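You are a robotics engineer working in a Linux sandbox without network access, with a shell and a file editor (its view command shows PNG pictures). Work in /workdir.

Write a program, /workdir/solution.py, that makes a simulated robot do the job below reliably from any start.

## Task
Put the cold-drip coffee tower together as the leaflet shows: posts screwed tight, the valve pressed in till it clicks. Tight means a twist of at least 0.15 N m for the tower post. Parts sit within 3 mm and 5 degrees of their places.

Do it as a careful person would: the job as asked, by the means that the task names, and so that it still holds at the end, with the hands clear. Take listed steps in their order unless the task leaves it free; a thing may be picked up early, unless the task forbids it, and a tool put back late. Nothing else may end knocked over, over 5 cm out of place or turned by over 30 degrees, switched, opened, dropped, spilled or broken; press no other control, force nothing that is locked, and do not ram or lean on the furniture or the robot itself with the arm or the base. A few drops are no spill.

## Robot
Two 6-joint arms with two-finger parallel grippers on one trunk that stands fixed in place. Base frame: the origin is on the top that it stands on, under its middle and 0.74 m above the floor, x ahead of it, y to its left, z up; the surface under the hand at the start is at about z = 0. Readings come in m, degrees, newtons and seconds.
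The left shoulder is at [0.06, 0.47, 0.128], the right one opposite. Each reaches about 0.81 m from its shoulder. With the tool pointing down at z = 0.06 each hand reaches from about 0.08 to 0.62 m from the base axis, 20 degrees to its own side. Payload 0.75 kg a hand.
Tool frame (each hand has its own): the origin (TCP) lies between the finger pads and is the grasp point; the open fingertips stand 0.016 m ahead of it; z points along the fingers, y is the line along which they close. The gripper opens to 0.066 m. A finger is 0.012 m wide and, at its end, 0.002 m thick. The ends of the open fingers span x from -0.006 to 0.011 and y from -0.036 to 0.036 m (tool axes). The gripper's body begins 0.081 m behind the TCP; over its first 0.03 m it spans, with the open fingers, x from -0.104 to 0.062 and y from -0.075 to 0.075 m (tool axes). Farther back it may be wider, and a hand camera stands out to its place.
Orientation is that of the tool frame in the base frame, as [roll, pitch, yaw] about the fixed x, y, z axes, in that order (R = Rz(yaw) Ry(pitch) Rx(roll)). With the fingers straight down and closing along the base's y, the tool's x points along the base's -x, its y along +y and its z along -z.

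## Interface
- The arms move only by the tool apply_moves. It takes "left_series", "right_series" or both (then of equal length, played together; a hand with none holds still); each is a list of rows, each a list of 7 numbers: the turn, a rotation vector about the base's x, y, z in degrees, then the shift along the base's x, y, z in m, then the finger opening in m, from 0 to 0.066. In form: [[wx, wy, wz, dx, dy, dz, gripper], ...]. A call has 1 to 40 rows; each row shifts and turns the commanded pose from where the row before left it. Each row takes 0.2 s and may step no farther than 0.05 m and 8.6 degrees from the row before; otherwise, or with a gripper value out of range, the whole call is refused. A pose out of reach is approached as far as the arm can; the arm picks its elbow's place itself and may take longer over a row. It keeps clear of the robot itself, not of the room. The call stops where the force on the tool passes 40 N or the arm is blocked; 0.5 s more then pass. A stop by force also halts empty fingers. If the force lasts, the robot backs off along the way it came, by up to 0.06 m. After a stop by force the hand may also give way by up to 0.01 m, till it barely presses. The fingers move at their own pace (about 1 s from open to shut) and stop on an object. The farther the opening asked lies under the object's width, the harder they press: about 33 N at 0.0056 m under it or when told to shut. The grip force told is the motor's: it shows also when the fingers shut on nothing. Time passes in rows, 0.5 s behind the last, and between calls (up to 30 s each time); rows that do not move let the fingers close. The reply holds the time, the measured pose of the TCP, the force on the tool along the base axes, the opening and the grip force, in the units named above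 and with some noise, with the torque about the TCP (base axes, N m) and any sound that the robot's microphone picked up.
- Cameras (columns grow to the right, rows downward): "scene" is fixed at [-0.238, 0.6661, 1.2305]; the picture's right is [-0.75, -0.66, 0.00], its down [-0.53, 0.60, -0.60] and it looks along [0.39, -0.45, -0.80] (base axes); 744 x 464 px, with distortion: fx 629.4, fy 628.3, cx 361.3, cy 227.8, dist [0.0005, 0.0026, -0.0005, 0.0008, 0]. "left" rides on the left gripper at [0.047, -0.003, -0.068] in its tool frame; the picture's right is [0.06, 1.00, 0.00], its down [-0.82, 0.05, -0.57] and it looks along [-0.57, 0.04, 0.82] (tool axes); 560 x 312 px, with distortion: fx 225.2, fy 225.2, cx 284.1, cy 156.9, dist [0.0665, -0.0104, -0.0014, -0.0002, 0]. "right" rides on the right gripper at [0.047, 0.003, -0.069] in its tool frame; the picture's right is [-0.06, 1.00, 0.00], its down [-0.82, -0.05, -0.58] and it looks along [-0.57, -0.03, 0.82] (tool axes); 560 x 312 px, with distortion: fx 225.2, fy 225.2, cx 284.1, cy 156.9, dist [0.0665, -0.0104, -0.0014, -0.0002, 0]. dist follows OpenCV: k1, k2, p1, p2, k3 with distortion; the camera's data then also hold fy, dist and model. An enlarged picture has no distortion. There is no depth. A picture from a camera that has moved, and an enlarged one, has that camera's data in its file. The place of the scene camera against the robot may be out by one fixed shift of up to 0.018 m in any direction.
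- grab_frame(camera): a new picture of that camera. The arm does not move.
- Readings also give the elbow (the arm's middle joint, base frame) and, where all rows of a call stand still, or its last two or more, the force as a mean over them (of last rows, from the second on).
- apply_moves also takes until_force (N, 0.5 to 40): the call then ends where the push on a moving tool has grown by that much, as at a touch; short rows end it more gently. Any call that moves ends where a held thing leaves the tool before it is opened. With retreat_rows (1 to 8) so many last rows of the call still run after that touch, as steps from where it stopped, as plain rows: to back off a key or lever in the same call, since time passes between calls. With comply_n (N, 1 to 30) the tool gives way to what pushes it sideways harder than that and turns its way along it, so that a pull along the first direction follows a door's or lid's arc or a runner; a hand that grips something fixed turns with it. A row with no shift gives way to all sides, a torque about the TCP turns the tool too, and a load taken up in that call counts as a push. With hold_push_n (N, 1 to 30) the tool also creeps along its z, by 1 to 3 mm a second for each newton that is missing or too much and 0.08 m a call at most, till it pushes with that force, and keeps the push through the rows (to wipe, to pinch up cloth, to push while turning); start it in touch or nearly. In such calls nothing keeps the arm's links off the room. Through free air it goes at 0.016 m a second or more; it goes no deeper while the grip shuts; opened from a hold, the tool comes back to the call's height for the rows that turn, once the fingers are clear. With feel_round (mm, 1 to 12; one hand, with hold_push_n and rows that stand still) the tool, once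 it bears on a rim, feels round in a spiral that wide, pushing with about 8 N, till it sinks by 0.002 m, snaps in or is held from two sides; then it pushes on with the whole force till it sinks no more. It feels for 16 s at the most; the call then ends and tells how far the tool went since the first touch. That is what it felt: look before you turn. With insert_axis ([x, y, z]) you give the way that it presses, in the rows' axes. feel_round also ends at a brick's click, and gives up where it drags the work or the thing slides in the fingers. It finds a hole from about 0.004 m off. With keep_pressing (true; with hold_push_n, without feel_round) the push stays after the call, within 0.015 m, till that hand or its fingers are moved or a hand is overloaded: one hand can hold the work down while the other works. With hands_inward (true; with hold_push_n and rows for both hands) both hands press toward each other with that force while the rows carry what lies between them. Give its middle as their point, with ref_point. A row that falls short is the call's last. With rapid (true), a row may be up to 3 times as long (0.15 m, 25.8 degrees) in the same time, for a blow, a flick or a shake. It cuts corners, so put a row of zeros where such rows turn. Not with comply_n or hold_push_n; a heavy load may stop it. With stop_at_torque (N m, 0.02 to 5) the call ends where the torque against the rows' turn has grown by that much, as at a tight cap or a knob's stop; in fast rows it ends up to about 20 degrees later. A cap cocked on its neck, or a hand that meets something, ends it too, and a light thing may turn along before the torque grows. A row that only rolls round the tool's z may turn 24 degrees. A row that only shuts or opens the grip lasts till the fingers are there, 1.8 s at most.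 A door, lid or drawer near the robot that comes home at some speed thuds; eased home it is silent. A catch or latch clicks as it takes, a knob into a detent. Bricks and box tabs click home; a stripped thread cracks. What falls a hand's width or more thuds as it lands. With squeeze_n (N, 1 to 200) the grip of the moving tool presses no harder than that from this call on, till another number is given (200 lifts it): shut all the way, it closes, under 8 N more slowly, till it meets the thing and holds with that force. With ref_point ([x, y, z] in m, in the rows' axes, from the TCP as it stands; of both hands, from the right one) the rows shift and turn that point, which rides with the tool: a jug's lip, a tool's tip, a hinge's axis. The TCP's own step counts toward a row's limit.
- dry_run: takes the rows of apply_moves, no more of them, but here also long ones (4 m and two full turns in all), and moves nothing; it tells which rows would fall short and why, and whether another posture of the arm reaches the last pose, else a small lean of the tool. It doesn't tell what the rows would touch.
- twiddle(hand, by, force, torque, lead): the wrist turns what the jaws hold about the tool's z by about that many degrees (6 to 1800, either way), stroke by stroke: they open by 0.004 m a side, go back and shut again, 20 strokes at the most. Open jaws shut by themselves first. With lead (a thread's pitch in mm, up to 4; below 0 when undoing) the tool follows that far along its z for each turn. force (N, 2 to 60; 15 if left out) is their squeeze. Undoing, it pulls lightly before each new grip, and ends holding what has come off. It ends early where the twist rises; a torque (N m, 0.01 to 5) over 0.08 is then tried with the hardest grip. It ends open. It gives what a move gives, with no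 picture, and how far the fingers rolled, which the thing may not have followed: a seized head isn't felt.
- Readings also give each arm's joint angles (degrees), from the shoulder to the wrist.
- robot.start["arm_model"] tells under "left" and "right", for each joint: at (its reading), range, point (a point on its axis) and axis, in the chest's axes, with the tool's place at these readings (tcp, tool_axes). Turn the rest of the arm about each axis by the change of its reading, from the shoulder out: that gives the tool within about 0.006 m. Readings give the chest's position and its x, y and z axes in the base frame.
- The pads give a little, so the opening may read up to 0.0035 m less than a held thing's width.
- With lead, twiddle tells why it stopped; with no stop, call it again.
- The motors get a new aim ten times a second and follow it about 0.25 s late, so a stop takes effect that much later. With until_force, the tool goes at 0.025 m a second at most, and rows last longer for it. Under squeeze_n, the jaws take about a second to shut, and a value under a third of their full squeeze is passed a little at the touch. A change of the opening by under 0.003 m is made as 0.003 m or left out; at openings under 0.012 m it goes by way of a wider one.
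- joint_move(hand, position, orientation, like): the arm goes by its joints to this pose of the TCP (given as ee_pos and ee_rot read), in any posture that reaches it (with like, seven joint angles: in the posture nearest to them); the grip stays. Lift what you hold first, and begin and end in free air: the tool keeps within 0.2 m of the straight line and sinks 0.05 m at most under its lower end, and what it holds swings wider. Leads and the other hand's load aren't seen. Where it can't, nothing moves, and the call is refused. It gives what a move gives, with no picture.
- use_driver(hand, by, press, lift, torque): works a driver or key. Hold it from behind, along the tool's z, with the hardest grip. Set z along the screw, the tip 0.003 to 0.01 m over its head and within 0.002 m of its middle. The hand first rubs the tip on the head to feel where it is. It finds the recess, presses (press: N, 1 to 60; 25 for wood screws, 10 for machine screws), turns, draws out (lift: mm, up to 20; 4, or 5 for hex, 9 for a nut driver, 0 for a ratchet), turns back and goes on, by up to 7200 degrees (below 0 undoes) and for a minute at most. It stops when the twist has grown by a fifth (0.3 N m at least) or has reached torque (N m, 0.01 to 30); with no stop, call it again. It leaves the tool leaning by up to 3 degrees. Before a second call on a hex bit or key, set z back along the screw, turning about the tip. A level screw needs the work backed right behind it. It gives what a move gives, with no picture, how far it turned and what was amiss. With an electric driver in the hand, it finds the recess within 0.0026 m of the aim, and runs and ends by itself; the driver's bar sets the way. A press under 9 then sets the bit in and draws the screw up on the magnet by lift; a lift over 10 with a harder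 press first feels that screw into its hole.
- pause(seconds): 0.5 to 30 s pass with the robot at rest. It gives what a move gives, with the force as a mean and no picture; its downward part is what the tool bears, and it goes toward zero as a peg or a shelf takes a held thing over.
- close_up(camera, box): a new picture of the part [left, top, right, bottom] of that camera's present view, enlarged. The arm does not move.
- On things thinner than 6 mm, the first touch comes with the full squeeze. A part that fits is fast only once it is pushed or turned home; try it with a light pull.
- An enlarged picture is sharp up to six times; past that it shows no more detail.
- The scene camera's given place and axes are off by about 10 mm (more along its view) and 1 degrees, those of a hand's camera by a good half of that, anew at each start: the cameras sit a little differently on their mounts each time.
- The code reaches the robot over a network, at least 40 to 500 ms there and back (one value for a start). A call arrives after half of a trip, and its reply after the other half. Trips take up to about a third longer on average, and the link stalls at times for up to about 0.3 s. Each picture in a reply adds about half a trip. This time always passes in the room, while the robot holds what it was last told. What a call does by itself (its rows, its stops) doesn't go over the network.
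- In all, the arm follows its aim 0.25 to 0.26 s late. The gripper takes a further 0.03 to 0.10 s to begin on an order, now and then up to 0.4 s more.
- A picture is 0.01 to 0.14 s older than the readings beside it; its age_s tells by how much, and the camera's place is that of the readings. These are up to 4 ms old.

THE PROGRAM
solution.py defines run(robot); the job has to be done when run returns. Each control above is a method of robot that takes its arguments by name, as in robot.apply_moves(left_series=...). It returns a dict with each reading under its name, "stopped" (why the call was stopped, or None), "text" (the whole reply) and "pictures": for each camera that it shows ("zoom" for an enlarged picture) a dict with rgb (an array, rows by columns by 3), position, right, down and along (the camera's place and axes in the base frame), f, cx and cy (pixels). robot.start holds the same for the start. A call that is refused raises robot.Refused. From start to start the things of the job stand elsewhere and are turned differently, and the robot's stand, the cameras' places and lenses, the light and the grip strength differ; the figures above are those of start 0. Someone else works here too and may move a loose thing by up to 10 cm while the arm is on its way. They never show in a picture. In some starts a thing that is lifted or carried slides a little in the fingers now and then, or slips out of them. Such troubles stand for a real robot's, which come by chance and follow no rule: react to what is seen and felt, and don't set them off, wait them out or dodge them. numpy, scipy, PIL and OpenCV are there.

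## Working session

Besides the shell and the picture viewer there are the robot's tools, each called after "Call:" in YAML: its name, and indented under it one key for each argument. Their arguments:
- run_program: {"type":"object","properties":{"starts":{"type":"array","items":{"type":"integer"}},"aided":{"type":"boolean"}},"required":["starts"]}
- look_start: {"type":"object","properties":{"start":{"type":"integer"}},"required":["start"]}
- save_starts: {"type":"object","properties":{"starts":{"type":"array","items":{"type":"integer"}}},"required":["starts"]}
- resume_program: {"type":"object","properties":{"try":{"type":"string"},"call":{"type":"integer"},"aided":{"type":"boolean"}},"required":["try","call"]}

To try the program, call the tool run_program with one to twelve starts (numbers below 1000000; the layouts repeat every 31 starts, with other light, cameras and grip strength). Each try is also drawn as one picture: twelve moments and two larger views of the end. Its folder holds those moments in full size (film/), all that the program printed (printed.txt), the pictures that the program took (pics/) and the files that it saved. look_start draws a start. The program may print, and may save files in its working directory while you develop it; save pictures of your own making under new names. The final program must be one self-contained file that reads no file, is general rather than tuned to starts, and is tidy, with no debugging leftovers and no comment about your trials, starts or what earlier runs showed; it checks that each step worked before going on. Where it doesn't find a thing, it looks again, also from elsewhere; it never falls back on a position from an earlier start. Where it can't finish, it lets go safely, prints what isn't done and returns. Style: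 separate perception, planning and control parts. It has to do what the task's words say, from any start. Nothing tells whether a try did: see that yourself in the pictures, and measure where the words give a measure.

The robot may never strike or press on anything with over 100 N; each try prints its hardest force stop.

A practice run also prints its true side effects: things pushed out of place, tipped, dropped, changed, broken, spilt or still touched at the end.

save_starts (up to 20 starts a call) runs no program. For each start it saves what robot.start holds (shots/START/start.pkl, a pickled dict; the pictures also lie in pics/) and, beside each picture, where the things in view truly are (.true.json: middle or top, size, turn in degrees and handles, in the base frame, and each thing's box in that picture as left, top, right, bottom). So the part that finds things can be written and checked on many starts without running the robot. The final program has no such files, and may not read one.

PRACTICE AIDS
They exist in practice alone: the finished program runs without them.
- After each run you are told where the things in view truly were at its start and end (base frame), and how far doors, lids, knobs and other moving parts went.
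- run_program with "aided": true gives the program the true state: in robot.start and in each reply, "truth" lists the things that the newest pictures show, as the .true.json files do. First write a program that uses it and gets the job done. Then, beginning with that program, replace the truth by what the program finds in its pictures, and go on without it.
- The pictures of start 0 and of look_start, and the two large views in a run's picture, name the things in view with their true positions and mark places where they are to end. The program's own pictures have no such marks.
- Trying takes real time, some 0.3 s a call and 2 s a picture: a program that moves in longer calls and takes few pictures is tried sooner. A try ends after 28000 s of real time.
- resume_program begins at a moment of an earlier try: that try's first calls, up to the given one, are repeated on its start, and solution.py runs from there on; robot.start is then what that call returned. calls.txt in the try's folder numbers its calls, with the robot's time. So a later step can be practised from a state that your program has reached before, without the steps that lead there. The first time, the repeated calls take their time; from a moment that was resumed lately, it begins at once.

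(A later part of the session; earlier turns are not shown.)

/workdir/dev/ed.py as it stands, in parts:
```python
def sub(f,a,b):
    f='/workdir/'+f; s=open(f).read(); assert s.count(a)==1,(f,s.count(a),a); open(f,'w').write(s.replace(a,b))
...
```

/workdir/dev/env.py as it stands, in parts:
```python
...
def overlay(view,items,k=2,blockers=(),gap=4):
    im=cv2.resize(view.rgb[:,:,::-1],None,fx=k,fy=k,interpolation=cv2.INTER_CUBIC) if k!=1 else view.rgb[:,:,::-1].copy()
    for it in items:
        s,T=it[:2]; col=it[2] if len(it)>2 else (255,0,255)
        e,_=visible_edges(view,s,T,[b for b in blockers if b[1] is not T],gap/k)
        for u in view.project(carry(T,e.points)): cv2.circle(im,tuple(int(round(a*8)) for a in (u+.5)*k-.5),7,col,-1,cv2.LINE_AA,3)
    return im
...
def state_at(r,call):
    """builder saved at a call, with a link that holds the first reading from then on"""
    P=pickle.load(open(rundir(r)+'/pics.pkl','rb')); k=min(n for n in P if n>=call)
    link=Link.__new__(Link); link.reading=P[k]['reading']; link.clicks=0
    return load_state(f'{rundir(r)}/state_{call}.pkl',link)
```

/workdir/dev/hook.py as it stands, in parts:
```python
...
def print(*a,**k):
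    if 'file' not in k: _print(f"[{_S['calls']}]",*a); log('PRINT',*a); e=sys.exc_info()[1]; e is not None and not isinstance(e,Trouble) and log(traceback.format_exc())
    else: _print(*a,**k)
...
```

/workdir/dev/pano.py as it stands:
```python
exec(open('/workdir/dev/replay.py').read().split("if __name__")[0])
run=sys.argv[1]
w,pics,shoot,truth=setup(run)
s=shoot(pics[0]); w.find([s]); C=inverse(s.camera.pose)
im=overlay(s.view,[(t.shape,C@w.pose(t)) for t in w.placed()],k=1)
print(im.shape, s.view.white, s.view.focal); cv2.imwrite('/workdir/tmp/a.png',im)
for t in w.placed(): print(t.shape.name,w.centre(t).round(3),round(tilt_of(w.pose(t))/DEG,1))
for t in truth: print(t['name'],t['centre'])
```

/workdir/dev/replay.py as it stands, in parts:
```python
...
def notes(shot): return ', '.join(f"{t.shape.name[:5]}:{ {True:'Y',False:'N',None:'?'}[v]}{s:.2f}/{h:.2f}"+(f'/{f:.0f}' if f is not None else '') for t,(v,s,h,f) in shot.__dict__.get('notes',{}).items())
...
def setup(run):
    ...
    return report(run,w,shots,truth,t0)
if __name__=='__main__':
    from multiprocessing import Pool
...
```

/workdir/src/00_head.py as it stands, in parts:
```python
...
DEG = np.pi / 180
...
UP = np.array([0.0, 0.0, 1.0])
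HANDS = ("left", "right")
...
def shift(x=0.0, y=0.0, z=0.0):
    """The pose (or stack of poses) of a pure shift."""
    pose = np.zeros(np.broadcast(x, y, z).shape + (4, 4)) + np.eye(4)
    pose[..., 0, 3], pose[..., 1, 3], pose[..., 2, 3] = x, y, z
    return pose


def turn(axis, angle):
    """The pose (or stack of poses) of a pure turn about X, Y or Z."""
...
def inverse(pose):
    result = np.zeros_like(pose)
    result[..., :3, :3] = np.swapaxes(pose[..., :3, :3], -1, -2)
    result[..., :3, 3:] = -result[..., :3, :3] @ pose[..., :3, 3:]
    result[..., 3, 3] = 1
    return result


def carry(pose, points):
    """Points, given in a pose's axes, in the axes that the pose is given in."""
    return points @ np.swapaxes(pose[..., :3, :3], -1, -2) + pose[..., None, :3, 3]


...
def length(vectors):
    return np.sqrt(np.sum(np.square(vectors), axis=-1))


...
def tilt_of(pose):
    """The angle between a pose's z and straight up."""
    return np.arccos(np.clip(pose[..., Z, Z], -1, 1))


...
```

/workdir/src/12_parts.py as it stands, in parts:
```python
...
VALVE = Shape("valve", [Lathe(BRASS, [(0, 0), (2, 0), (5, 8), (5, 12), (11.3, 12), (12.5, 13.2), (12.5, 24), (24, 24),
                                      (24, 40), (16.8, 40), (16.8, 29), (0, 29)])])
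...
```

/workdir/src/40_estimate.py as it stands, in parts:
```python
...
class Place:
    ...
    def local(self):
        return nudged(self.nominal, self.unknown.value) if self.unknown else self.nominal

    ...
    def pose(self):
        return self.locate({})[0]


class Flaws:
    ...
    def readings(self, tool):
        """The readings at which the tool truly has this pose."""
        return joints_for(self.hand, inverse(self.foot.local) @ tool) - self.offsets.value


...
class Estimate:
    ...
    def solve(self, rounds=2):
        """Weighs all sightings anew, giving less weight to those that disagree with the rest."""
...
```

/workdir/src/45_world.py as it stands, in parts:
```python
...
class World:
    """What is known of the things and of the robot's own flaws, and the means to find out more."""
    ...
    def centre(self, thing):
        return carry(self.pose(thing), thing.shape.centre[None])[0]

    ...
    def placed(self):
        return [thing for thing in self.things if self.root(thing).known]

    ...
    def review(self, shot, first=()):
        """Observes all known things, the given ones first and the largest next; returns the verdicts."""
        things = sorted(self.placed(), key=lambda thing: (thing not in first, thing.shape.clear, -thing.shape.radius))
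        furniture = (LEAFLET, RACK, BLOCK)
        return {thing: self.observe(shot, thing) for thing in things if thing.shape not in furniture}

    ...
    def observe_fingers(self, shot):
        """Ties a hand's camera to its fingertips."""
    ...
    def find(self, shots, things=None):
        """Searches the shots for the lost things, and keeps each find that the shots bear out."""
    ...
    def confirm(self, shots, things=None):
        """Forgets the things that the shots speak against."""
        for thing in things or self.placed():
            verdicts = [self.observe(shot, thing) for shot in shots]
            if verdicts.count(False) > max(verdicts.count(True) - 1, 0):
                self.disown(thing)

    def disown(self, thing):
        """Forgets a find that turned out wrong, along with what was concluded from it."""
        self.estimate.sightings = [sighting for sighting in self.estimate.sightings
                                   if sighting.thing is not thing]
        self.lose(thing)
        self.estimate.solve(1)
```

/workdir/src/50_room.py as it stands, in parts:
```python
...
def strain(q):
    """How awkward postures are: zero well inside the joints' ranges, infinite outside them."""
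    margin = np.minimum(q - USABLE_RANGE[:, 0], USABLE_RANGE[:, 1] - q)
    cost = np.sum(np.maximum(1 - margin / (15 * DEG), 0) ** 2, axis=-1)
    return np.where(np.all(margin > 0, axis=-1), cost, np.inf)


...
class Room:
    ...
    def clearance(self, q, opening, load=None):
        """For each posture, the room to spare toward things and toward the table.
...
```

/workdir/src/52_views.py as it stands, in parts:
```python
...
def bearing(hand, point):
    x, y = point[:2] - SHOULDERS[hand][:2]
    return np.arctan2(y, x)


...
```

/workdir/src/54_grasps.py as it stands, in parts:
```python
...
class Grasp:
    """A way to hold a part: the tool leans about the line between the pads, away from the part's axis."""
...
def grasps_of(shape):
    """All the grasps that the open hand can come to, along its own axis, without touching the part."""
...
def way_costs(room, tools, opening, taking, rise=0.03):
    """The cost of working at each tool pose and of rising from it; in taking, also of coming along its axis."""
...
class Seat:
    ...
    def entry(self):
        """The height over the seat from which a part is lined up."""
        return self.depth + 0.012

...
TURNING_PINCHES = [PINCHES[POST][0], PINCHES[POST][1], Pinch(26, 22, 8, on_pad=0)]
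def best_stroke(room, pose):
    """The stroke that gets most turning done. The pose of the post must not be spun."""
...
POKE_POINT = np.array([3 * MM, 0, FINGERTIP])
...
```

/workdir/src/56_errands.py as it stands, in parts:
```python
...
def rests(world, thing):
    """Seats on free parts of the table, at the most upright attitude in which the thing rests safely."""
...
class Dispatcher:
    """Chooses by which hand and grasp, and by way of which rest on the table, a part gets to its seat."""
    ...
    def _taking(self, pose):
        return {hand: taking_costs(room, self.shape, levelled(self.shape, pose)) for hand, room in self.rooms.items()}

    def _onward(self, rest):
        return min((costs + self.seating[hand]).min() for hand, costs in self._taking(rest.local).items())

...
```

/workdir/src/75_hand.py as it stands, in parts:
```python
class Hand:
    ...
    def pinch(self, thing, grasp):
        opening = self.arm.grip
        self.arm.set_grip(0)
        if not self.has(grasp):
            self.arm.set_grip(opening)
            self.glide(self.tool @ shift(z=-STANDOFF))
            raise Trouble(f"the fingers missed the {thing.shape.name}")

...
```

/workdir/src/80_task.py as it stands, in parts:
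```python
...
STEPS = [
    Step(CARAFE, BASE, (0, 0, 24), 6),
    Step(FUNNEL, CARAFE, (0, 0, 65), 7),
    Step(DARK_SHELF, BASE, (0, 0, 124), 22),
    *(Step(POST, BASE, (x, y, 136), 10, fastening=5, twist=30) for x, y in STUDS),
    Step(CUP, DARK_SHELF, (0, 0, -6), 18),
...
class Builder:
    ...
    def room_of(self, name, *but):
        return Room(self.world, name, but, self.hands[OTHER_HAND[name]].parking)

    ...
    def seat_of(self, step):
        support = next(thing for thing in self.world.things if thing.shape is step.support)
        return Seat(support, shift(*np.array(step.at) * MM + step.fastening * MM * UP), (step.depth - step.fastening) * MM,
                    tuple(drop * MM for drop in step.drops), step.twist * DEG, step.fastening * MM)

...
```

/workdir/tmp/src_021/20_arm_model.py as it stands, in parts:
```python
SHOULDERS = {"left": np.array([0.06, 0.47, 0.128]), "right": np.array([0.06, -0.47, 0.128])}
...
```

```bash
cd /workdir && cat > dev/finds.py <<'E'
exec(open('/workdir/dev/replay.py').read().split("if __name__")[0])
run=sys.argv[1]
w,pics,shoot,truth=setup(run); base=w.things[0]
_id=identify
def tr(shape,pose):
    c=carry(pose,shape.centre[None])[0]; t=min(truth,key=lambda t:length(np.array(t['centre'])[:2]-c[:2])); return f"{shape.name}@{c.round(3)} tilt {tilt_of(pose)/DEG:.0f} near {t['name']} {length(np.array(t['centre'])[:2]-c[:2])*1000:.0f}mm"
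def identify(v,c,s):
    F=_id(v,c,s)
    for f in F: print('   find',tr(f.shape,f.pose),f'score {f.score:.2f} sup {f.support:.2f}')
    return F
_dis=World.disown
def dis(w,t): print('   disown',t.shape.name); _dis(w,t)
World.disown=dis
shots=[shoot(pics[0])]; w.find(shots,[base]); w.find(shots)
for p in pics[1:]:
    shots.append(shoot(p)); w.observe_fingers(shots[-1]); w.review(shots[-1],[base]); w.estimate.solve(1)
print('confirm'); w.confirm(shots); print('find'); w.find(shots[:0:-1]+shots[:1]); w.estimate.solve()
for t in w.placed():
    print(t.shape.name, ' '.join({True:'Y',False:'N',None:'?'}[s.notes[t][0]]+f'{s.notes[t][1]:.2f}' for s in shots if t in s.__dict__.get('notes',{})))
C=inverse(shots[0].camera.pose); cv2.imwrite(f'/workdir/tmp/{run}.png',overlay(shots[0].view,[(t.shape,C@w.pose(t)) for t in w.placed()],k=1))
E
(python3 dev/finds.py 025_start14 > tmp/f14.txt & python3 dev/finds.py 025_start11 > tmp/f11.txt; wait); cat tmp/f14.txt; echo; cat tmp/f11.txt
```

```text
   find base@[ 0.24 -0.1   0.09] tilt 1 near coffee tower base 17mm score 1.01 sup 0.78
   find block@[ 0.41 -0.28  0.02] tilt 1 near water flask 109mm score 1.11 sup 0.92
   find dark shelf@[0.17 0.24 0.01] tilt 7 near dark tower shelf 9mm score 1.06 sup 0.54
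   find pale shelf@[0.37 0.32 0.02] tilt 0 near pale tower shelf 8mm score 0.80 sup 0.53
   find leaflet@[0.59 0.17 0.13] tilt 1 near leaflet 6mm score 0.73 sup 0.77
   find valve@[ 0.62 -0.21  0.02] tilt 0 near drip valve 13mm score 1.14 sup 0.94
   find post@[ 0.22 -0.41  0.05] tilt 0 near tower post 12mm score 1.12 sup 0.97
   find cup@[ 0.32 -0.31  0.04] tilt 2 near grounds cup 12mm score 1.06 sup 0.80
   find post@[ 0.12 -0.15  0.05] tilt 0 near tower post 9mm score 1.05 sup 0.95
   find flask@[0.37 0.13 0.04] tilt 2 near coffee carafe 7mm score 1.05 sup 0.77
   find lid@[ 0.3  -0.43  0.02] tilt 0 near flask lid 10mm score 1.03 sup 0.86
   find post@[ 0.2  -0.24  0.05] tilt 0 near tower post 10mm score 1.03 sup 0.93
   find filter stone@[ 0.23 -0.34  0.02] tilt 1 near filter stone 11mm score 1.08 sup 0.72
   find carafe@[ 0.52 -0.23  0.03] tilt 0 near water flask 33mm score 1.01 sup 0.90
   find sprinkler dish@[ 0.53 -0.44  0.01] tilt 0 near sprinkler dish 17mm score 1.00 sup 0.94
   find funnel@[ 0.39 -0.12  0.01] tilt 1 near carafe funnel 10mm score 0.90 sup 0.70
confirm
   disown flask
find
   find flask@[ 0.52 -0.17  0.03] tilt 99 near water flask 49mm score 0.79 sup 0.63
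   find rack@[0.3  0.29 0.01] tilt 2 near pale tower shelf 69mm score 0.86 sup 0.62
base Y0.79 Y0.91 Y0.89 Y0.93 Y0.87 Y0.84 Y0.90 Y0.92 Y0.85 Y0.80 Y0.79
leaflet Y0.85 Y0.88 ?1.00 Y0.84 ?0.82 Y0.71 Y0.94 Y0.82 Y0.81 Y0.75
rack ?0.81 Y0.64 Y0.69 ?0.62 Y0.78 Y0.72 ?0.80 Y0.75 ?0.90
block Y0.96 Y0.95 Y0.97 Y1.00 Y0.96 Y0.93 Y0.81 Y0.84 N0.98
carafe Y0.88 Y0.64 Y0.85 Y0.63 Y0.65 N0.64 N0.73 N0.44 N0.44
funnel Y0.69 Y0.95 Y0.85 Y0.65 Y0.73 Y0.72
dark shelf Y0.90 Y0.88 Y0.94 Y0.84 Y0.81 Y0.82
post Y0.96 Y0.95 Y0.96 Y0.89 Y0.87 Y0.98
post Y0.95 Y0.95 Y0.94 Y0.94 Y0.88 Y0.90 Y0.80 Y0.92 Y0.94 Y0.95
post Y0.93 Y1.00 Y0.93 Y0.91 Y0.91 Y0.87 Y0.92 Y0.86 Y0.90 Y1.00
cup Y0.85 Y0.91 Y0.84 Y0.89 Y0.88 Y0.69 Y0.64 Y0.82
filter stone Y0.92 Y0.94 Y0.88 Y0.87 Y0.88
sprinkler dish Y0.95 Y0.95 Y0.93
pale shelf Y0.98 Y0.96 Y0.92 Y0.97 Y0.76 Y0.88 Y0.86 Y0.76
valve Y0.94 Y0.84 Y0.87
flask N0.57 N0.51 Y0.58 Y0.75 Y0.63 ?0.55 ?0.41 N0.68 N0.46 N0.53 Y0.74
lid Y0.86 ?0.98 Y0.91

   find base@[0.14 0.01 0.06] tilt 2 near coffee tower base 19mm score 0.95 sup 0.79
   find dark shelf@[0.04 0.2  0.01] tilt 0 near dark tower shelf 25mm score 1.24 sup 0.96
   find pale shelf@[0.34 0.42 0.01] tilt 7 near pale tower shelf 25mm score 1.06 sup 0.97
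   find rack@[0.29 0.38 0.02] tilt 3 near pale tower shelf 84mm score 1.00 sup 0.58
   find leaflet@[0.57 0.3  0.13] tilt 1 near leaflet 34mm score 0.75 sup 0.78
   find post@[ 0.28 -0.2   0.05] tilt 0 near tower post 26mm score 1.05 sup 0.96
   find cup@[ 0.13 -0.21  0.03] tilt 1 near grounds cup 29mm score 0.96 sup 0.84
   find lid@[ 0.44 -0.37  0.02] tilt 0 near flask lid 23mm score 0.89 sup 0.69
   find post@[ 0.23 -0.17  0.05] tilt 0 near tower post 25mm score 0.96 sup 0.93
confirm
find
   find valve@[ 0.49 -0.2   0.02] tilt 1 near drip valve 3mm score 1.05 sup 0.87
   find sprinkler dish@[ 0.43 -0.35  0.01] tilt 1 near flask lid 12mm score 0.88 sup 0.72
   find block@[ 0.41 -0.18  0.01] tilt 1 near drip valve 80mm score 1.12 sup 0.92
   find post@[ 0.22 -0.2   0.05] tilt 1 near tower post 4mm score 1.11 sup 0.94
   find funnel@[0.31 0.08 0.01] tilt 0 near carafe funnel 3mm score 1.03 sup 0.82
   find flask@[0.31 0.2  0.04] tilt 1 near coffee carafe 28mm score 1.00 sup 0.91
   find filter stone@[0.41 0.04 0.03] tilt 0 near filter stone 10mm score 0.90 sup 0.96
   disown flask
   find carafe@[0.31 0.23 0.04] tilt 0 near coffee carafe 1mm score 0.95 sup 0.79
   find flask@[ 0.36 -0.1   0.03] tilt 27 near water flask 22mm score 0.94 sup 0.84
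base Y0.80 Y0.94 Y0.90 Y0.89 Y0.86 Y0.85 Y0.91 Y0.87 Y0.93 Y0.83 Y0.82
leaflet Y0.80 Y0.89 ?0.83 Y0.90 ?1.00 Y0.94 Y0.88 Y0.75
rack Y0.78 ?0.33 ?0.48 ?0.34 ?0.54 N0.85 ?0.50 N0.52 Y0.64 Y0.56
block ?0.96 Y0.94 Y0.73 Y0.84 Y0.86 Y0.83 Y0.82 Y0.90
carafe Y0.80 Y0.89 Y0.85 Y0.88 Y0.92 Y0.88 Y0.87 Y0.91
funnel Y0.86 Y0.77 Y0.84 Y0.83 Y0.94 Y0.96
dark shelf Y0.96 Y0.96 Y0.99 Y0.96 Y0.95 Y0.96 Y0.84 Y0.85
post Y0.96 Y0.91 Y0.88 Y0.91 Y0.92 Y0.88 Y0.92 Y0.94
post Y0.95 Y0.93 Y0.90 Y0.65 Y0.95 Y0.84 Y0.95 Y0.90 Y0.94 Y0.90
post Y0.97 Y0.98 Y0.95 Y0.97 Y1.00 Y0.88 Y0.81 Y0.89 Y0.95 Y0.94
cup Y0.94 Y0.88 Y0.88 Y0.83 Y1.00 Y0.90 Y0.79 ?0.76
filter stone Y0.93 Y0.93 Y0.97 Y0.98 Y0.97 Y0.95 Y0.98
sprinkler dish N0.50 Y0.68 Y0.83
pale shelf Y0.97 Y0.92 Y0.88 Y0.89 ?0.81 Y0.82
valve Y0.88 Y0.89 Y0.87
flask Y0.91 Y0.82 Y0.83 Y0.71 Y0.85 Y0.86 Y0.87 Y0.92 Y0.92
lid Y0.86 Y0.86 Y0.85
```

```bash
cd /workdir && cat > tmp/e.py <<'E'
exec(open('/workdir/dev/ed.py').read())
sub('src/45_world.py','''            if verdicts.count(False) > max(verdicts.count(True) - 1, 0):
                self.disown(thing)''','''            if 3 * verdicts.count(False) > verdicts.count(True):
                self.disown(thing)''')
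E
python3 tmp/e.py; ls runs | grep -E "^02[2-4]" | tr '\n' ' '; (python3 dev/replay.py old 025_start11 025_start14 024 > tmp/rep.txt 2>&1 &) ; cat src/50_room.py; cat dev/plan.py
```

```text
022_start0 022_start13 023_start1 023_start2 023_start3 023_start4 024_start10 024_start11 024_start12 024_start5 024_start6 024_start7 024_start8 024_start9 # ======================================================================================
# PLANNING
# ======================================================================================

USABLE_RANGE = np.array([[-150, 150], [-80, 64], [30, 168], [-150, 150], [13, 121], [-167, 167]]) * DEG
FOLDED = np.array([[0, -35, 110, 0, 70, 0], [0, -52, 150, 0, 45, 0], [0, -20, 135, 0, 35, 0]]) * DEG
RAISED = np.array([[0, -35, 85, 0, 70, 0], [0, -10, 60, 0, 85, 0]]) * DEG


def strain(q):
    """How awkward postures are: zero well inside the joints' ranges, infinite outside them."""
    margin = np.minimum(q - USABLE_RANGE[:, 0], USABLE_RANGE[:, 1] - q)
    cost = np.sum(np.maximum(1 - margin / (15 * DEG), 0) ** 2, axis=-1)
    return np.where(np.all(margin > 0, axis=-1), cost, np.inf)


def at_waist(q, waist):
    return np.append(waist, q[1:])


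@functools.lru_cache(maxsize=512)
def probes(solid, spacing):
    return solid.skin(spacing)


class Room:
    """All that one arm, and what it holds, has to keep clear of."""
    FAR = 0.04
    MARGINS = np.array([15, 15, 15, 15, 15, 7, 1.5, 5, 0]) * MM     # as in `arm_shapes`, then the load

    def __init__(self, world, hand, but=(), other_arm=None, caution=1):
        self.flaws, self.hand, self.margins = world.flaws[hand], hand, caution * self.MARGINS
        other = OTHER_HAND[hand]
        links = world.links(other) if other_arm is None else world.flaws[other].links(other_arm)
        items = FIXTURES + [(LINKS[0], world.links(hand)[0])] + arm_shapes(links, world.link.opening(other))
        items += [(thing.shape, world.pose(thing)) for thing in world.placed()
                  if thing.bearer != hand and thing not in but]
        self.solids = [(solid, inverse(pose)) for shape, pose in items for solid in shape.bulk]
        skins = [carry(pose, probes(solid, solid.radius / 3)) for shape, pose in items for solid in shape.bulk]
        self.low = np.array([skin.min(axis=0) for skin in skins])
        self.high = np.array([skin.max(axis=0) for skin in skins])

    def clearance(self, q, opening, load=None):
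        """For each posture, the room to spare toward things and toward the table.

        The load is a shape and its pose in the tool's axes.
        """
        links = self.flaws.links(q)
        shapes = arm_shapes(links, opening) + ([(load[0], links[-1] @ load[1])] if load else [])
        moving = [(solid, poses, margin) for (shape, poses), margin in zip(shapes, self.margins) for solid in shape.bulk]
        things, table = np.full((2, len(q)), self.FAR)
        for solid, poses, margin in moving[3:]:
            points = probes(solid, max(5 * MM, 1.3 * margin, solid.radius / 12))
            table = np.minimum(table, (poses[:, Z, :3] @ points.T + poses[:, Z, 3:]).min(axis=1) - margin)
            centres = carry(poses, solid.centre[None])
            apart = length(np.maximum(np.maximum(self.low - centres, centres - self.high), 0)) - solid.radius - margin
            for k in np.argsort(apart.min(axis=0)):
                rows = np.flatnonzero((apart[:, k] < things) & (things > -5 * MM))
                if len(rows):
                    things[rows] = np.minimum(things[rows], self._gap(k, poses[rows], points, margin + things[rows]) - margin)
        return things, table

    def _gap(self, k, poses, points, of_interest):
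        solid, to_solid = self.solids[k]
        spots = carry(poses, points)
        outside = np.maximum(self.low[k] - spots, spots - self.high[k]).max(axis=2)
        near = outside < np.maximum(of_interest, 0)[:, None]
        gaps = np.full(near.shape, np.inf)
        gaps[near] = np.maximum(solid.distance(carry(to_solid, spots[near])), outside[near])
        return gaps.min(axis=1)

    def cost(self, tools, opening):
        """How poor each tool pose is to be at: infinite where it is out of reach or collides."""
        q = self.flaws.readings(tools)
        cost = strain(q)
        rows = np.flatnonzero(np.isfinite(cost))
        if len(rows):
            things, table = self.clearance(q[rows], opening)
            least = np.minimum(things, table)
            cost[rows] += 2 * np.maximum(1 - things / (12 * MM), 0) ** 2
            cost[rows] += np.where(least > 0, 3 * np.maximum(1 - least / (2.5 * MM), 0) ** 2, np.inf)
        return cost


def travel_between(a, b):
    return length((a - b) * [0.5, 0.5, 0.4, 0.15, 0.2, 0.08])


def waypoints(room, start, goal):
    """Postures that a path may go through: above and behind its ends, folded up, and some at random."""
    tools = room.flaws.links(np.array([start, goal]))[-1]
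    poses = [shift(z=height) @ tools for height in (0.04, 0.08, 0.13, 0.19, 0.26)]
    poses += [tools @ shift(z=-distance) for distance in (0.05, 0.11)]
    lifted = room.flaws.readings(np.concatenate(poses))
    shoulder_back = [end - np.eye(6)[SHOULDER] * angle * DEG for end in (start, goal) for angle in (10, 22, 36)]
    folded = np.array([posture + np.array([1, 0, 0, 0, 0, 1]) * (start + share * (goal - start))
                       for posture in (FOLDED[0], *RAISED) for share in (0, 0.5, 1)])
    random = np.random.default_rng(0)
    nodes = np.vstack([lifted, shoulder_back, folded])
    nodes = nodes[np.isfinite(strain(nodes))]
    nodes = np.vstack([nodes, random.choice(nodes, 30) + random.normal(0, 12 * DEG, (30, 6))])
    return np.vstack([start, goal, nodes[np.isfinite(strain(nodes))]])


def route(room, start, goal, opening, load, margin):
    """A short path of postures that keeps the margin, or near its ends as much as there is there; or None."""
    if not np.all(np.isfinite(goal)):
        return None
    ends = room.flaws.links(np.array([start, goal]))[-1]
    at_ends = np.minimum(*room.clearance(np.array([start, goal]), opening, load)) - 1.5 * MM

    def spare(q):
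        tools = room.flaws.links(q)[-1]
        away = length(tools[:, None, :3, 3] - ends[:, :3, 3]) + 0.1 * length(tools[:, None, :3, X] - ends[:, :3, X])
        needed = np.minimum(np.min(at_ends + 0.12 * np.maximum(away - 0.03, 0), axis=1), margin)
        return np.minimum(*room.clearance(q, opening, load)) - needed

    nodes = waypoints(room, start, goal)
    nodes = nodes[spare(nodes) >= 0]
    lengths = travel_between(nodes[:, None], nodes) + 0.03
    free = set()
    for _ in range(250):
        _, before = csgraph.dijkstra(lengths, indices=0, return_predecessors=True)
        path = [1]
        while path[0] > 0:
            path.insert(0, before[path[0]])
        if path[0] < 0:
            break
        for a, b in zip(path, path[1:]):
            if (a, b) not in free:
                q = np.linspace(nodes[a], nodes[b], int(lengths[a, b] / 0.014) + 2)
                if spare(q[::4]).min() < 0 or spare(q).min() < 0:
                    lengths[a, b] = lengths[b, a] = np.inf
                    break
                free.add((a, b))
        else:
            return nodes[path[1:]]
    return None


exec(open('/workdir/dev/env.py').read())
def plan(run,call,shape=None):
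    b=state_at(run,call); w=b.world
    step=STEPS[len(b.done)]; shape=step.shape; seat=b.seat_of(step)
    for v in [t for t in b.scout.loose_parts() if t.shape is shape]:
        t0=time.time(); e=Dispatcher(w,{n:b.room_of(n,v) for n in HANDS},shape,seat).errand(v,[])
        print(run,shape.name,w.centre(v)*1000,round(tilt_of(w.pose(v))/DEG),'cost',round(e.cost,1),e.hand,e.grasp.lean,e.grasp.yaw,e.grasp.pinch.height,bool(e.seat.support),round(time.time()-t0,1))
    return b
if __name__=='__main__':
    for c in sys.argv[2:]: plan(sys.argv[1],int(c))
```

```bash
cd /workdir && cat src/20_arm_model.py | head -60; ls runs/025_start3/state_* runs/025_start13/state_* runs/025_start18/state_* runs/025_start15/state_* | xargs -n1 basename | tr '\n' ' '
```

```text
SHOULDERS = {"left": np.array([0.06, 0.47, 0.128]), "right": np.array([0.06, -0.47, 0.128])}
UPPER_ARM, ELBOW_OFFSET, FOREARM, WRIST_TO_TCP = 0.3, 0.05955, 0.3, 0.1997
JOINT_AXES = [Z, Y, Y, X, Y, X]
WAIST, SHOULDER, ELBOW, FOREARM_ROLL, WRIST_PITCH, WRIST_ROLL = range(6)
JOINT_RANGE = np.array([[-175, 175], [-104, 70], [11.3, 178], [-175, 175], [0, 126], [-175, 175]]) * DEG
FULLY_OPEN = 0.066
FINGERTIP = 0.016


def link_poses(hand, q):
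    """The poses of the six links, each with its origin on its joint, and of the tool."""
    q = np.moveaxis(q, -1, 0)
    links = [shift(*SHOULDERS[hand]) @ turn(Z, q[WAIST])]
    links.append(links[-1] @ turn(Y, q[SHOULDER]))
    links.append(links[-1] @ shift(ELBOW_OFFSET, 0, UPPER_ARM) @ turn(Y, q[ELBOW] - np.pi / 2))
    links.append(links[-1] @ shift(FOREARM) @ turn(X, q[FOREARM_ROLL]))
    links.append(links[-1] @ turn(Y, q[WRIST_PITCH]))
    links.append(links[-1] @ turn(X, q[WRIST_ROLL]))
    return links + [links[-1] @ shift(WRIST_TO_TCP) @ turn(Y, np.pi / 2)]


def tool_pose(hand, q):
    return link_poses(hand, q)[-1]


def joints_for(hand, tool):
    """The elbow-up joint angles for a tool pose (or a stack of them); NaN where it is too far."""
    wrist = tool[..., :3, 3] - WRIST_TO_TCP * tool[..., :3, Z] - SHOULDERS[hand]
    waist = np.arctan2(wrist[..., Y], wrist[..., X])
    span, upper = length(wrist), np.hypot(UPPER_ARM, ELBOW_OFFSET)
    with np.errstate(invalid="ignore"):
        lean = np.arccos(wrist[..., Z] / span) - np.arccos((upper ** 2 + span ** 2 - FOREARM ** 2) / (2 * upper * span))
        bend = np.pi - np.arccos((upper ** 2 + FOREARM ** 2 - span ** 2) / (2 * upper * FOREARM))
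    shoulder = lean - np.arctan2(ELBOW_OFFSET, UPPER_ARM)
    rest = turn(Y, np.pi / 2 - lean - bend) @ turn(Z, -waist) @ tool @ turn(Y, -np.pi / 2)
    return np.stack([waist, shoulder, lean + bend - shoulder, np.arctan2(rest[..., 1, 0], -rest[..., 2, 0]),
                     np.arccos(np.clip(rest[..., 0, 0], -1, 1)), np.arctan2(rest[..., 0, 1], rest[..., 0, 2])], -1)


def joint_twists(links, point):
    """How a point on the tool shifts and turns with each joint: a 6 x 6 matrix."""
    axes = np.array([link[:3, axis] for link, axis in zip(links, JOINT_AXES)])
    levers = point - np.array([link[:3, 3] for link in links[:6]])
    return np.vstack([np.cross(axes, levers).T, axes.T])


def gravity_levers(links):
    """For each joint, the lever with which a weight at the gripper turns it forward."""
    return -joint_twists(links, links[-1][:3, 3] - 0.1 * links[-1][:3, Z])[Z]


state_101.pkl state_135.pkl state_183.pkl state_33.pkl state_411.pkl state_442.pkl state_521.pkl state_556.pkl state_563.pkl state_569.pkl state_578.pkl state_584.pkl state_590.pkl state_596.pkl state_602.pkl state_608.pkl state_615.pkl state_621.pkl state_627.pkl state_633.pkl state_640.pkl state_646.pkl state_652.pkl state_658.pkl state_67.pkl state_126.pkl state_142.pkl state_194.pkl state_246.pkl state_299.pkl state_33.pkl state_349.pkl state_400.pkl state_451.pkl state_48.pkl state_501.pkl state_96.pkl state_102.pkl state_106.pkl state_110.pkl state_114.pkl state_118.pkl state_122.pkl state_126.pkl state_33.pkl state_65.pkl state_96.pkl state_118.pkl state_153.pkl state_187.pkl state_308.pkl state_314.pkl state_33.pkl state_349.pkl state_398.pkl state_471.pkl state_476.pkl state_576.pkl state_59.pkl state_614.pkl state_756.pkl state_790.pkl state_827.pkl state_859.pkl state_896.pkl state_93.pkl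 state_957.pkl state_962.pkl state_966.pkl state_970.pkl state_974.pkl state_978.pkl state_982.pkl state_986.pkl state_990.pkl 
```

```bash
cd /workdir && cat src/22_robot_shapes.py | head -50; cat > tmp/p.py <<'E'
exec(open('/workdir/dev/env.py').read())
b=state_at('025_start3',957); w=b.world
valve=[t for t in w.things if t.shape is VALVE][0]
pt=carry(w.pose(valve),0.029*UP[None])[0]; print('point',pt, 'base',w.pose(b.base)[:3,3], np.arctan2(w.pose(b.base)[1,0],w.pose(b.base)[0,0])/DEG)
for name in HANDS:
    room=b.room_of(name); print(name,length((pt-SHOULDERS[name])[:2]))
    for lean in range(0,80,10):
        row=[]
        for aside in range(-45,46,15):
            T=shift(*pt)@turn(Z,bearing(name,pt)+aside*DEG)@turn(Y,np.pi-lean*DEG)@shift(*-POKE_POINT)
            T=shift(z=.007)@T
            q=room.flaws.readings(T[None]); s=strain(q)[0]; s2=strain(room.flaws.readings((shift(z=.03)@T)[None]))[0]
            c=room.clearance(q,0)[0][0]*1000 if np.isfinite(q).all() else np.nan
            row.append(f'{s:4.1f}/{s2:4.1f}/{c:5.1f}')
        print(lean,' '.join(row), (q[0]/DEG).round(0))
print(VALVE.solids[0].profile*1000)
E
python3 tmp/p.py
```

```text
@functools.lru_cache(maxsize=64)
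def finger_ends(opening):
    """The front parts of both fingers, in the tool's axes, at an opening given in millimetres."""
    corners = np.array([(8, 0, 16), (8, 1.75, 16), (-2, 0, 16), (-2, 1.75, 16),
                        (18.8, 2, -40), (18.8, 26.9, -40), (-22.6, 5.7, -40), (-22.6, 26.9, -40)])
    return Shape("fingers", [Hull(BLACK, (corners + [0, opening / 2, 0]) * [1, side, 1]) for side in (1, -1)])


@functools.lru_cache(maxsize=64)
def finger_roots(opening):
    section = ((19, -39), (32, -52), (32, -66), (20, -81), (-22, -39), (-29, -60), (-22, -81))
    corners = np.array([(x, opening / 2 + y, z) for x, z in section for y in (3, 27 if z > -40 else 34)])
    return Shape("finger roots", [Hull(BLACK, corners * [1, side, 1]) for side in (1, -1)])


def fingers(opening):
    millimetres = round(opening / MM, 1)
    return finger_ends(millimetres), finger_roots(millimetres)


GRIPPER_BODY = Shape("gripper", [
    box(BLACK, (-29, 29), (-75, 75), (-108, -81)), box(BLACK, (-28, 28), (-25, 25), (-150, -108)),
    box(BLACK, (-105, -28), (-32, 32), (-135, -85)), box(BLACK, (28, 64), (-12, 12), (-95, -66))])
# The links behind the gripper, each in the axes that `link_poses` gives it.
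LINKS = [
    Shape("turret", [Lathe(BLACK, [(0, -128), (66, -128), (66, -55), (50, -45), (50, 20), (0, 20)])]),
    Shape("upper arm", [box(BLACK, (-22, 22), (-55, 55), (-20, 70)), box(BLACK, (-12, 12), (-22, 22), (70, 235)),
                        box(BLACK, (-22, 78), (-55, 55), (235, 322))]),
    Shape("forearm", [box(BLACK, (-18, 60), (-55, 55), (-20, 20)), box(BLACK, (60, 200), (-24, 24), (-24, 20))]),
    Shape("wrist motors", [box(BLACK, (-100, 15), (-38, 38), (-20, 20))]),
    Shape("wrist", [box(BLACK, (-18, 70), (-28, 28), (-18, 55))])]
ARM_FOOT = Shape("arm foot", [Lathe(BLACK, [(0, 0), (108, 0), (108, 12), (0, 12)]),
                              box(BLACK, (-200, -50), (-55, 55), (0, 55))])
TRUNK = Shape("trunk", [
    Lathe(PLAIN, [(0, 0), (52, 0), (52, 35), (42, 40), (42, 75), (25, 125), (0, 125)]),
    Hull(PLAIN, [(35 - 0.34 * z + x, y, z) for z in (100, 700) for x, y in ((-22, 0), (22, 0), (0, -22), (0, 22))])])
FIXTURES = [(TRUNK, np.eye(4)), *((ARM_FOOT, shift(x, y)) for x, y, _ in SHOULDERS.values())]


def arm_shapes(links, opening):
    """An arm's shapes with their poses; the fingers come last."""
    return [*zip(LINKS, links), *((shape, links[-1]) for shape in (GRIPPER_BODY, *fingers(opening)))]
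point [ 0.45 -0.01  0.24] base [ 0.45 -0.01  0.  ] 102.26510181510845
left 0.6207778126525781
0  inf/ inf/  nan  inf/ inf/  nan  inf/ inf/  nan  inf/ inf/  nan  inf/ inf/  nan  inf/ inf/  nan  inf/ inf/  nan [-50.  nan  nan  nan  nan  nan]
10  inf/ inf/  nan  inf/ inf/  nan  inf/ inf/  nan  inf/ inf/  nan  inf/ inf/  nan  inf/ inf/  nan  inf/ inf/  nan [-53.  nan  nan  nan  nan  nan]
20  inf/ inf/  nan  inf/ inf/  nan  inf/ inf/  nan  inf/ inf/  nan  inf/ inf/  nan  inf/ inf/  nan  inf/ inf/  nan [-56.  nan  nan  nan  nan  nan]
30  inf/ inf/  nan  inf/ inf/  nan  inf/ inf/  nan  inf/ inf/  nan  inf/ inf/  nan  inf/ inf/  nan  inf/ inf/  nan [-58.  nan  nan  nan  nan  nan]
40  inf/ inf/  nan  0.2/ inf/ -0.1  0.0/ 0.2/ -0.1  0.0/ 0.0/ -0.1  0.0/ 0.2/ -0.1  0.1/ inf/ -0.1  inf/ inf/  nan [-61.  nan  nan  nan  nan  nan]
50  0.1/ inf/ -1.2  0.0/ 0.0/ -1.2  0.0/ 0.0/ -1.2  0.0/ 0.0/ -1.2  0.0/ 0.0/ -1.2  0.0/ 0.0/ -1.2  0.1/ inf/ -1.2 [-63.  37.  42.  41.  73. -59.]
60  0.0/ 0.0/ -4.1  0.0/ 0.0/ -4.1  0.0/ 0.0/ -4.1  0.2/ 0.0/ -4.1  0.0/ 0.0/ -4.1  0.0/ 0.0/ -4.1  0.0/ 0.0/ -4.1 [-65.  33.  56.  54.  65. -72.]
70  0.0/ 0.0/ -4.6  0.0/ 0.0/ -4.6  0.2/ 0.1/ -4.6  inf/ inf/ -4.6  0.2/ 0.1/ -4.6  0.0/ 0.0/ -4.6  0.0/ 0.0/ -4.6 [-67.  31.  65.  69.  61. -85.]
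right 0.6029519162847876
0  inf/ inf/  nan  inf/ inf/  nan  inf/ inf/  nan  inf/ inf/  nan  inf/ inf/  nan  inf/ inf/  nan  inf/ inf/  nan [49. nan nan nan nan nan]
10  inf/ inf/  nan  inf/ inf/  nan  inf/ inf/  nan  inf/ inf/  nan  inf/ inf/  nan  inf/ inf/  nan  inf/ inf/  nan [46. nan nan nan nan nan]
20  inf/ inf/  nan  inf/ inf/  nan  inf/ inf/  nan  inf/ inf/  nan  inf/ inf/  nan  inf/ inf/  nan  inf/ inf/  nan [43. nan nan nan nan nan]
30  inf/ inf/  nan  1.0/ inf/  2.4  0.1/ inf/  2.4  0.0/ inf/  2.4  0.1/ inf/  2.4  inf/ inf/  2.4  inf/ inf/  nan [40. nan nan nan nan nan]
40  0.1/ inf/ -0.1  0.0/ 0.0/ -0.1  0.0/ 0.0/ -0.1  0.0/ 0.0/ -0.1  0.0/ 0.0/ -0.1  0.0/ 0.0/ -0.1  0.2/ inf/ -0.1 [ 37.  36.  38.  34.  83. -54.]
50  0.0/ 0.0/ -1.2  0.0/ 0.0/ -1.2  0.0/ 0.0/ -1.2  0.0/ 0.0/ -1.2  0.0/ 0.0/ -1.2  0.0/ 0.0/ -1.2  0.0/ 0.0/ -1.3 [ 35.  30.  54.  45.  71. -64.]
60  0.0/ 0.0/ -4.1  0.0/ 0.0/ -4.1  0.0/ 0.0/ -4.1  0.2/ 0.0/ -4.1  0.0/ 0.0/ -4.1  0.0/ 0.0/ -4.1  0.0/ 0.0/ -4.1 [ 33.  27.  65.  59.  65. -76.]
70  0.0/ 0.0/ -4.6  0.0/ 0.0/ -4.6  0.2/ 0.1/ -4.6  inf/ inf/ -4.6  0.1/ 0.1/ -4.6  0.0/ 0.0/ -4.6  0.0/ 0.0/ -4.6 [ 31.  26.  73.  73.  62. -89.]
[[ 0.   0. ]
 [ 2.   0. ]
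 [ 5.   8. ]
 [ 5.  12. ]
 [11.3 12. ]
 [12.5 13.2]
 [12.5 24. ]
 [24.  24. ]
 [24.  40. ]
 [16.8 40. ]
 [16.8 29. ]
 [ 0.  29. ]]
```

```bash
cd /workdir && cat tmp/rep.txt; cat > tmp/p.py <<'E'
exec(open('/workdir/dev/env.py').read())
import glob
for n in range(20):
    f=glob.glob(f'/workdir/shots/{n}/pics/*scene*.true.json') or glob.glob(f'/workdir/shots/{n}/*scene*.true.json')
    import json
    d=json.load(open(f[0])); d=d if isinstance(d,list) else d.get('things',d)
    t=[t for t in d if t['name']=='coffee tower base'][0]; c=np.array(t['centre']); print(n,c[:2],t.get('yaw'),round(min(length((c-s)[:2]) for s in SHOULDERS.values()),3),end=' | ')
print()
b=state_at('025_start13',578); w=b.world
post=b.parts[STEPS[len(b.done)]]; P=w.pose(post); print(P[:3,3],tilt_of(P)/DEG)
axis=shift(*P[:3,3])
for name in HANDS:
    s=best_stroke(b.room_of(name),axis); print(name,s.entry.lean,s.grasp.lean,s.grasp.pinch.height,s.back/DEG,s.sweep/DEG,s.cost)
    yaw=bearing(name,axis[:3,3])/DEG
    E=[Grasp(TURNING_PINCHES[0],l,yaw) for l in range(0,70,10)]; T=axis@np.array([e.tool for e in E])
    print(way_costs(b.room_of(name),T,E[0].opening,True)); print(way_costs(b.hands[name].room(post,caution=.5),T,E[0].opening,True))
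E
python3 tmp/p.py; grep -n "no room" -B12 runs/025_start13/log.txt | sed -n 1,45p | cut -c1-200
```

```text
025/11 off [ 3. -0. -0.] rot [ 0.1  0.  -0.3] res rms 0.6 max 1.1 carafe1 Y 125 N 0 gated 0 misfit 4.7 lost [] 62s
025/14 off [ 2. -0. -0.] rot [0.  0.  0.2] res rms 0.8 max 1.4 lid13 Y 117 N 3 gated 1 misfit 5.1 lost [] 53s
0 [ 0.19 -0.08] 87.0 0.412 | 1 [ 0.31 -0.02] 9.0 0.516 | 2 [0.23 0.12] -15.0 0.389 | 3 [ 0.43 -0.03] 102.0 0.579 | 4 [0.32 0.08] -85.0 0.467 | 5 [ 0.19 -0.03] 98.0 0.457 | 6 [0.33 0.04] -91.0 0.509 | 7 [0.16 0.12] 95.0 0.37 | 8 [ 0.32 -0.04] -101.0 0.496 | 9 [ 0.19 -0.01] 152.0 0.48 | 10 [0.22 0.03] -82.0 0.468 | 11 [0.15 0.02] -82.0 0.459 | 12 [0.42 0.03] 162.0 0.566 | 13 [0.44 0.05] -178.0 0.567 | 14 [ 0.24 -0.08] -88.0 0.428 | 15 [ 0.3  -0.05] 79.0 0.487 | 16 [ 0.31 -0.05] -87.0 0.489 | 17 [0.41 0.06] 179.0 0.542 | 18 [ 0.32 -0.04] 98.0 0.509 | 19 [ 0.38 -0.07] -45.0 0.512 | 
[0.46 0.01 0.14] 0.17586645550745117
left 30 25 74 35.0 70.0 7.085213892291206
[ inf  inf  inf 1.32  inf  inf  inf]
[inf inf inf inf inf inf inf]
right 30 45 74 50.0 100.0 6.2753410354868375
[ inf  inf  inf 1.55 1.69 2.24 4.04]
[ inf  inf  inf 0.86 1.   1.56 3.42]
781-[556 901s 983] STATE screw
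782-[556 901s 983]   screw right entry 30 pinch 74 lean 45 back 50 sweep 100
783-[557 903s 984]       grip 36.0 -> 35.5 0.1
784-[558 905s 985]       travel right [52.7 27.5 38.8 -3.1 82.8  0.3] err [ 1.  -1.1  5.1]
785-[559 905s 986]    shot right f510 0.2s post:Y 0.82/0.74/2, base:? 0.98/0.05, dark s:Y 0.84/0.34/8, pale s:Y 0.97/0.48/2, post:? 0.86/0.24, post:Y 0.89/0.78/10 | err[ 4.6 -2.8 -0.2] tilt 0.3/0
786-[559 905s 986]    verify True  err[ 5.2 -2.1  0.1] tilt 0.1/0
787-[559 905s 986]    fingers True 0.8 4
788-[560 908s 987]       glide  [-0.8  0.1 -8.2] [-1.1  0.9  0. ] F [-7.2, -10.0, -5.2] T [0.17, -0.06, 0.02] z 252.6
789-[561 909s 988]       glide  [ 0.4  1.2 -3.8] [-0.5  0.3  0.1] F [0.6, 0.0, -3.4] T [0.11, -0.12, -0.03] z 257.1
790-[562 910s 989]       glide  [-0.2  0.5  1.9] [-0.  -0.1  0.1] F [3.1, 5.1, 1.5] T [-0.04, -0.02, -0.02] z 262.7
791-[563 910s 989]    shot right f488 0.1s post:Y 0.84/0.82/1, dark s:Y 0.86/0.33/8, pale s:? 0.95/0.17, post:? 0.89/0.17 | err[ 4.6 -2.6 -0.1] tilt 0.2/0
792-[563 910s 989]    verify True  err[ 5.1 -1.8  0. ] tilt 0.0/0
793:[563 910s 989] PRINT post: there is no room to take the post this way
--
801-[570 920s 998]       grip 36.0 -> 35.5 0.1
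802-[571 925s 1001]       travel right [52.6 27.7 38.4 -3.  83.   0.3] err [-5.2  1.4 -0.1]
803-[572 925s 1001]    shot right f510 0.1s post:Y 0.80/0.87/2, dark s:Y 0.85/0.34/5, pale s:Y 0.86/0.39/1, post:Y 0.82/0.35/6, post:Y 0.89/0.70/3 | err[ 4.6 -3.  -0.2] tilt 0.2/0
804-[572 925s 1001]    verify True  err[ 5.4 -2.3  0. ] tilt 0.0/0
805-[572 925s 1001]    fingers True 0.82 2
806-[573 928s 1003]       glide  [-1.3  1.3 -2.1] [-0.4  0.1  0.1] F [0.7, 3.1, 3.6] T [-0.15, 0.08, -0.04] z 258.7
807-[574 929s 1004]       glide  [-0.1  1.3 -4.9] [-0.2  0.3  0.1] F [3.7, 6.4, 0.1] T [0.04, -0.13, -0.01] z 255.9
808-[575 930s 1004]       glide  [ 1.1 -1.2  2.5] [-0.  -0.3 -0. ] F [-0.4, -0.5, -3.5] T [0.19, -0.06, -0.01] z 263.3
809-[576 931s 1005]       glide  [ 1.6 -0.4 -0.4] [ 0.2 -0.3  0. ] F [8.3, 10.0, 4.9] T [-0.13, 0.07, 0.0] z 260.4
810-[577 932s 1005]       glide  [-0.1 -0.2 -0.2] [ 0.1 -0.   0. ] F [-6.3, -9.0, -5.7] T [0.09, -0.07, 0.02] z 260.6
811-[578 932s 1006]    shot right f474 0.1s post:Y 0.85/0.84/0, dark s:Y 0.86/0.33/9, pale s:? 0.98/0.20, post:? 0.88/0.18 | err[ 4.6 -2.7 -0.1] tilt 0.2/0
812-[578 932s 1006]    verify True  err[ 5.3 -2.   0. ] tilt 0.0/0
813:[578 932s 1006] PRINT post: there is no room to take the post this way
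--
818-[584 940s 1014]    verify True  err[ 5.6 -2.2 -0. ] tilt 0.1/0
819-[584 940s 1014] STATE screw
820-[584 940s 1014]   screw right entry 30 pinch 74 lean 45 back 50 sweep 100
821-[585 943s 1015]       grip 36.0 -> 35.5 0.1
822-[586 948s 1018]       travel right [52.6 27.7 38.5 -3.  82.9  0.2] err [ 6.2 -0.3 -2.9]
823-[587 948s 1019]    shot right f510 0.1s post:Y 0.86/0.77/2, base:? 0.88/0.06, dark s:Y 0.83/0.36/6, pale s:Y 0.94/0.36/2, post:Y 0.85/0.70/8 | err[ 4.5 -2.8 -0.2] tilt 0.1/0
824-[587 948s 1019]    verify True  err[ 5.3 -2.2  0. ] tilt 0.0/0
825-[587 948s 1019]    fingers True 0.82 2
826-[588 950s 1021]       glide  [-1.9 -0.4  0. ] [ 0.  -0.1 -0.1] F [2.5, 2.1, 4.0] T [-0.11, 0.11, 0.0] z 260.9
827-[589 951s 1021]       glide  [-1.  -0.5 -1.6] [ 0.   0.1 -0.1] F [-5.0, -6.4, -2.7] T [-0.02, -0.03, -0.04] z 259.2
828-[590 951s 1022]    shot right f464 0.1s post:Y 0.83/0.87/1, dark s:Y 0.86/0.34/5, pale s:? 0.98/0.24, post:? 0.92/0.18 | err[ 4.4 -2.6 -0.1] tilt 0.2/0
829-[590 951s 1022]    verify True  err[ 5.2 -2.   0. ] tilt 0.0/0
830:[590 951s 1022] PRINT post: there is no room to take the post this way
--
835-[596 958s 1029]    verify True  err[ 5.7 -2.1 -0. ] tilt 0.1/0
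836-[596 958s 1029] STATE screw
837-[596 958s 1030]   screw right entry 30 pinch 74 lean 45 back 50 sweep 100
```

```bash
cd /workdir && grep -n "straight on" -B7 runs/025_start3/log.txt | cut -c1-170; cat > tmp/p.py <<'E'
exec(open('/workdir/dev/env.py').read())
b=state_at('025_start18',96); w=b.world
step=STEPS[len(b.done)]; seat=b.seat_of(step); t=[t for t in w.things if t.shape is step.shape][0]
P=w.pose(t); print(step.shape.name,P[:3,3],tilt_of(P)/DEG,np.arctan2(P[1,0],P[0,0])/DEG)
for o in w.placed(): print(o.shape.name,w.centre(o).round(3),end='; ')
print()
D=Dispatcher(w,{n:b.room_of(n,t) for n in HANDS},t.shape,seat); T=D._taking(P)
for h in HANDS:
    for g,a,c in zip(grasps_of(t.shape),T[h],D.seating[h]):
        if np.isfinite(a): print(h,g.pinch.at,g.yaw,g.lean,round(a,1),round(c,1))
print({h:np.isfinite(D.seating[h]).sum() for h in HANDS})
R=rests(w,t); print(len(R),[ (r.local[:2,3].round(2)) for r in R[::8]], [round(D._onward(r),1) for r in R])
E
python3 tmp/p.py
```

```text
422-[302 542s 575]       glide  [-0.1  0.9  1. ] [-0.  -0.3 -0.1] F [11.3, 7.1, 3.6] T [-0.18, 0.09, -0.02] z 194.6
423-[303 544s 577]       grip 0 -> 20.400000000000002 33.0
424-[304 545s 579]       swing -15 twist 0.220 base [(0.438, -0.029, 105.0)] F [10.6, 6.8, 3.7] off [-0.5  0.9 50.4]
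425-[305 546s 581]       swing -15 twist 0.268 base [(0.438, -0.029, 105.0)] F [11.2, 8.3, 2.1] off [-0.3  1.9 50.5]
426-[306 548s 584]       swing -15 twist 0.131 base [(0.438, -0.029, 105.0)] F [10.2, 7.9, 2.4] off [ 1.   3.7 50.8]
427-[307 549s 586]       swing -10 twist 0.162 base [(0.438, -0.029, 105.0)] F [7.7, 5.2, 2.3] off [ 2.   4.6 50.8]
428-[308 551s 587]       grip 36.0 -> 36.3 0.1
429:[308 551s 587] PRINT post: the right arm can't go straight on
--
650-[469 809s 856] MOVED carafe funnel [455. -23.  99.] -> [458. -22.  99.] tilt 0 yaw -143.0
651-[469 809s 856] MOVED dark tower shelf [430. -31. 130.] -> [433. -28. 130.] tilt 0 yaw 101.0
652-[469 809s 856] MOVED tower post [469. -95. 186.] -> [472. -93. 186.] tilt 0 yaw 114.0
653-[469 809s 856] MOVED tower post [440.  47. 189.] -> [443.  48. 188.] tilt 0 yaw -170.0
654-[469 809s 856]       swing -110 twist -0.044 base [(0.444, -0.025, 101.0)] F [-10.4, 7.8, -0.6] off [ 2.5 -0.5 54.6]
655-[470 811s 861]       swing -30 twist 0.150 base [(0.445, -0.025, 101.0)] F [-8.0, 4.9, -0.3] off [ 2.5 -0.3 54.2]
656-[471 812s 862]       grip 36.0 -> 36.3 0.1
657:[471 812s 862] PRINT post: the left arm can't go straight on
dark shelf [0.32 0.44 0.01] 178.09300625235608 -86.37223074374137
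base [ 0.33 -0.03  0.07]; leaflet [0.64 0.29 0.13]; rack [0.36 0.34 0.01]; block [ 0.47 -0.23  0.01]; carafe [ 0.35 -0.03  0.06]; funnel [ 0.35 -0.03  0.1 ]; dark shelf [0.29 0.43 0.01]; post [ 0.27 -0.24  0.05]; post [ 0.35 -0.24  0.05]; post [ 0.39 -0.32  0.05]; cup [ 0.32 -0.32  0.04]; filter stone [ 0.18 -0.2   0.02]; sprinkler dish [ 0.39 -0.47  0.01]; pale shelf [0.43 0.34 0.02]; valve [ 0.56 -0.37  0.02]; flask [ 0.53 -0.01  0.04]; lid [ 0.47 -0.49  0.01]; 
left (26, 0) 0 -170 2.5 inf
left (26, 0) 0 -160 4.3 inf
left (26, 0) 180 150 4.8 inf
left (26, 0) 180 160 3.1 inf
left (26, 0) 180 170 2.0 inf
left (0, 43) 90 180 3.2 inf
left (0, 62) 90 180 3.5 inf
{'left': np.int64(40), 'right': np.int64(61)}
8 [array([0.13, 0.14])] [np.float64(0.7), np.float64(0.6), np.float64(0.8), np.float64(0.7), np.float64(0.7), np.float64(0.8), np.float64(0.7), np.float64(0.7)]
```

```bash
cd /workdir && python3 dev/pano.py 025_start18 | head -1; cat tmp/rep.txt
```

```text
(907, 1404, 3) [198.59 189.09 173.94] 1169.4
025/11 off [ 3. -0. -0.] rot [ 0.1  0.  -0.3] res rms 0.6 max 1.1 carafe1 Y 125 N 0 gated 0 misfit 4.7 lost [] 62s
025/14 off [ 2. -0. -0.] rot [0.  0.  0.2] res rms 0.8 max 1.4 lid13 Y 117 N 3 gated 1 misfit 5.1 lost [] 53s
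024/10 off [ 2. -2. -0.] rot [-0.   0.   0.2] res rms 0.8 max 1.3 flask12 Y 116 N 2 gated 0 misfit 4.6 lost [] 41s
024/11 off [ 3. -0. -0.] rot [ 0.1  0.  -0.3] res rms 0.7 max 1.2 carafe1 Y 120 N 1 gated 1 misfit 4.3 lost [] 67s
024/12 off [-4.  0. -0.] rot [ 0.   0.  -0.2] res rms 1.0 max 2.6 cup7 Y 107 N 0 gated 0 misfit 5.2 lost [] 75s
```

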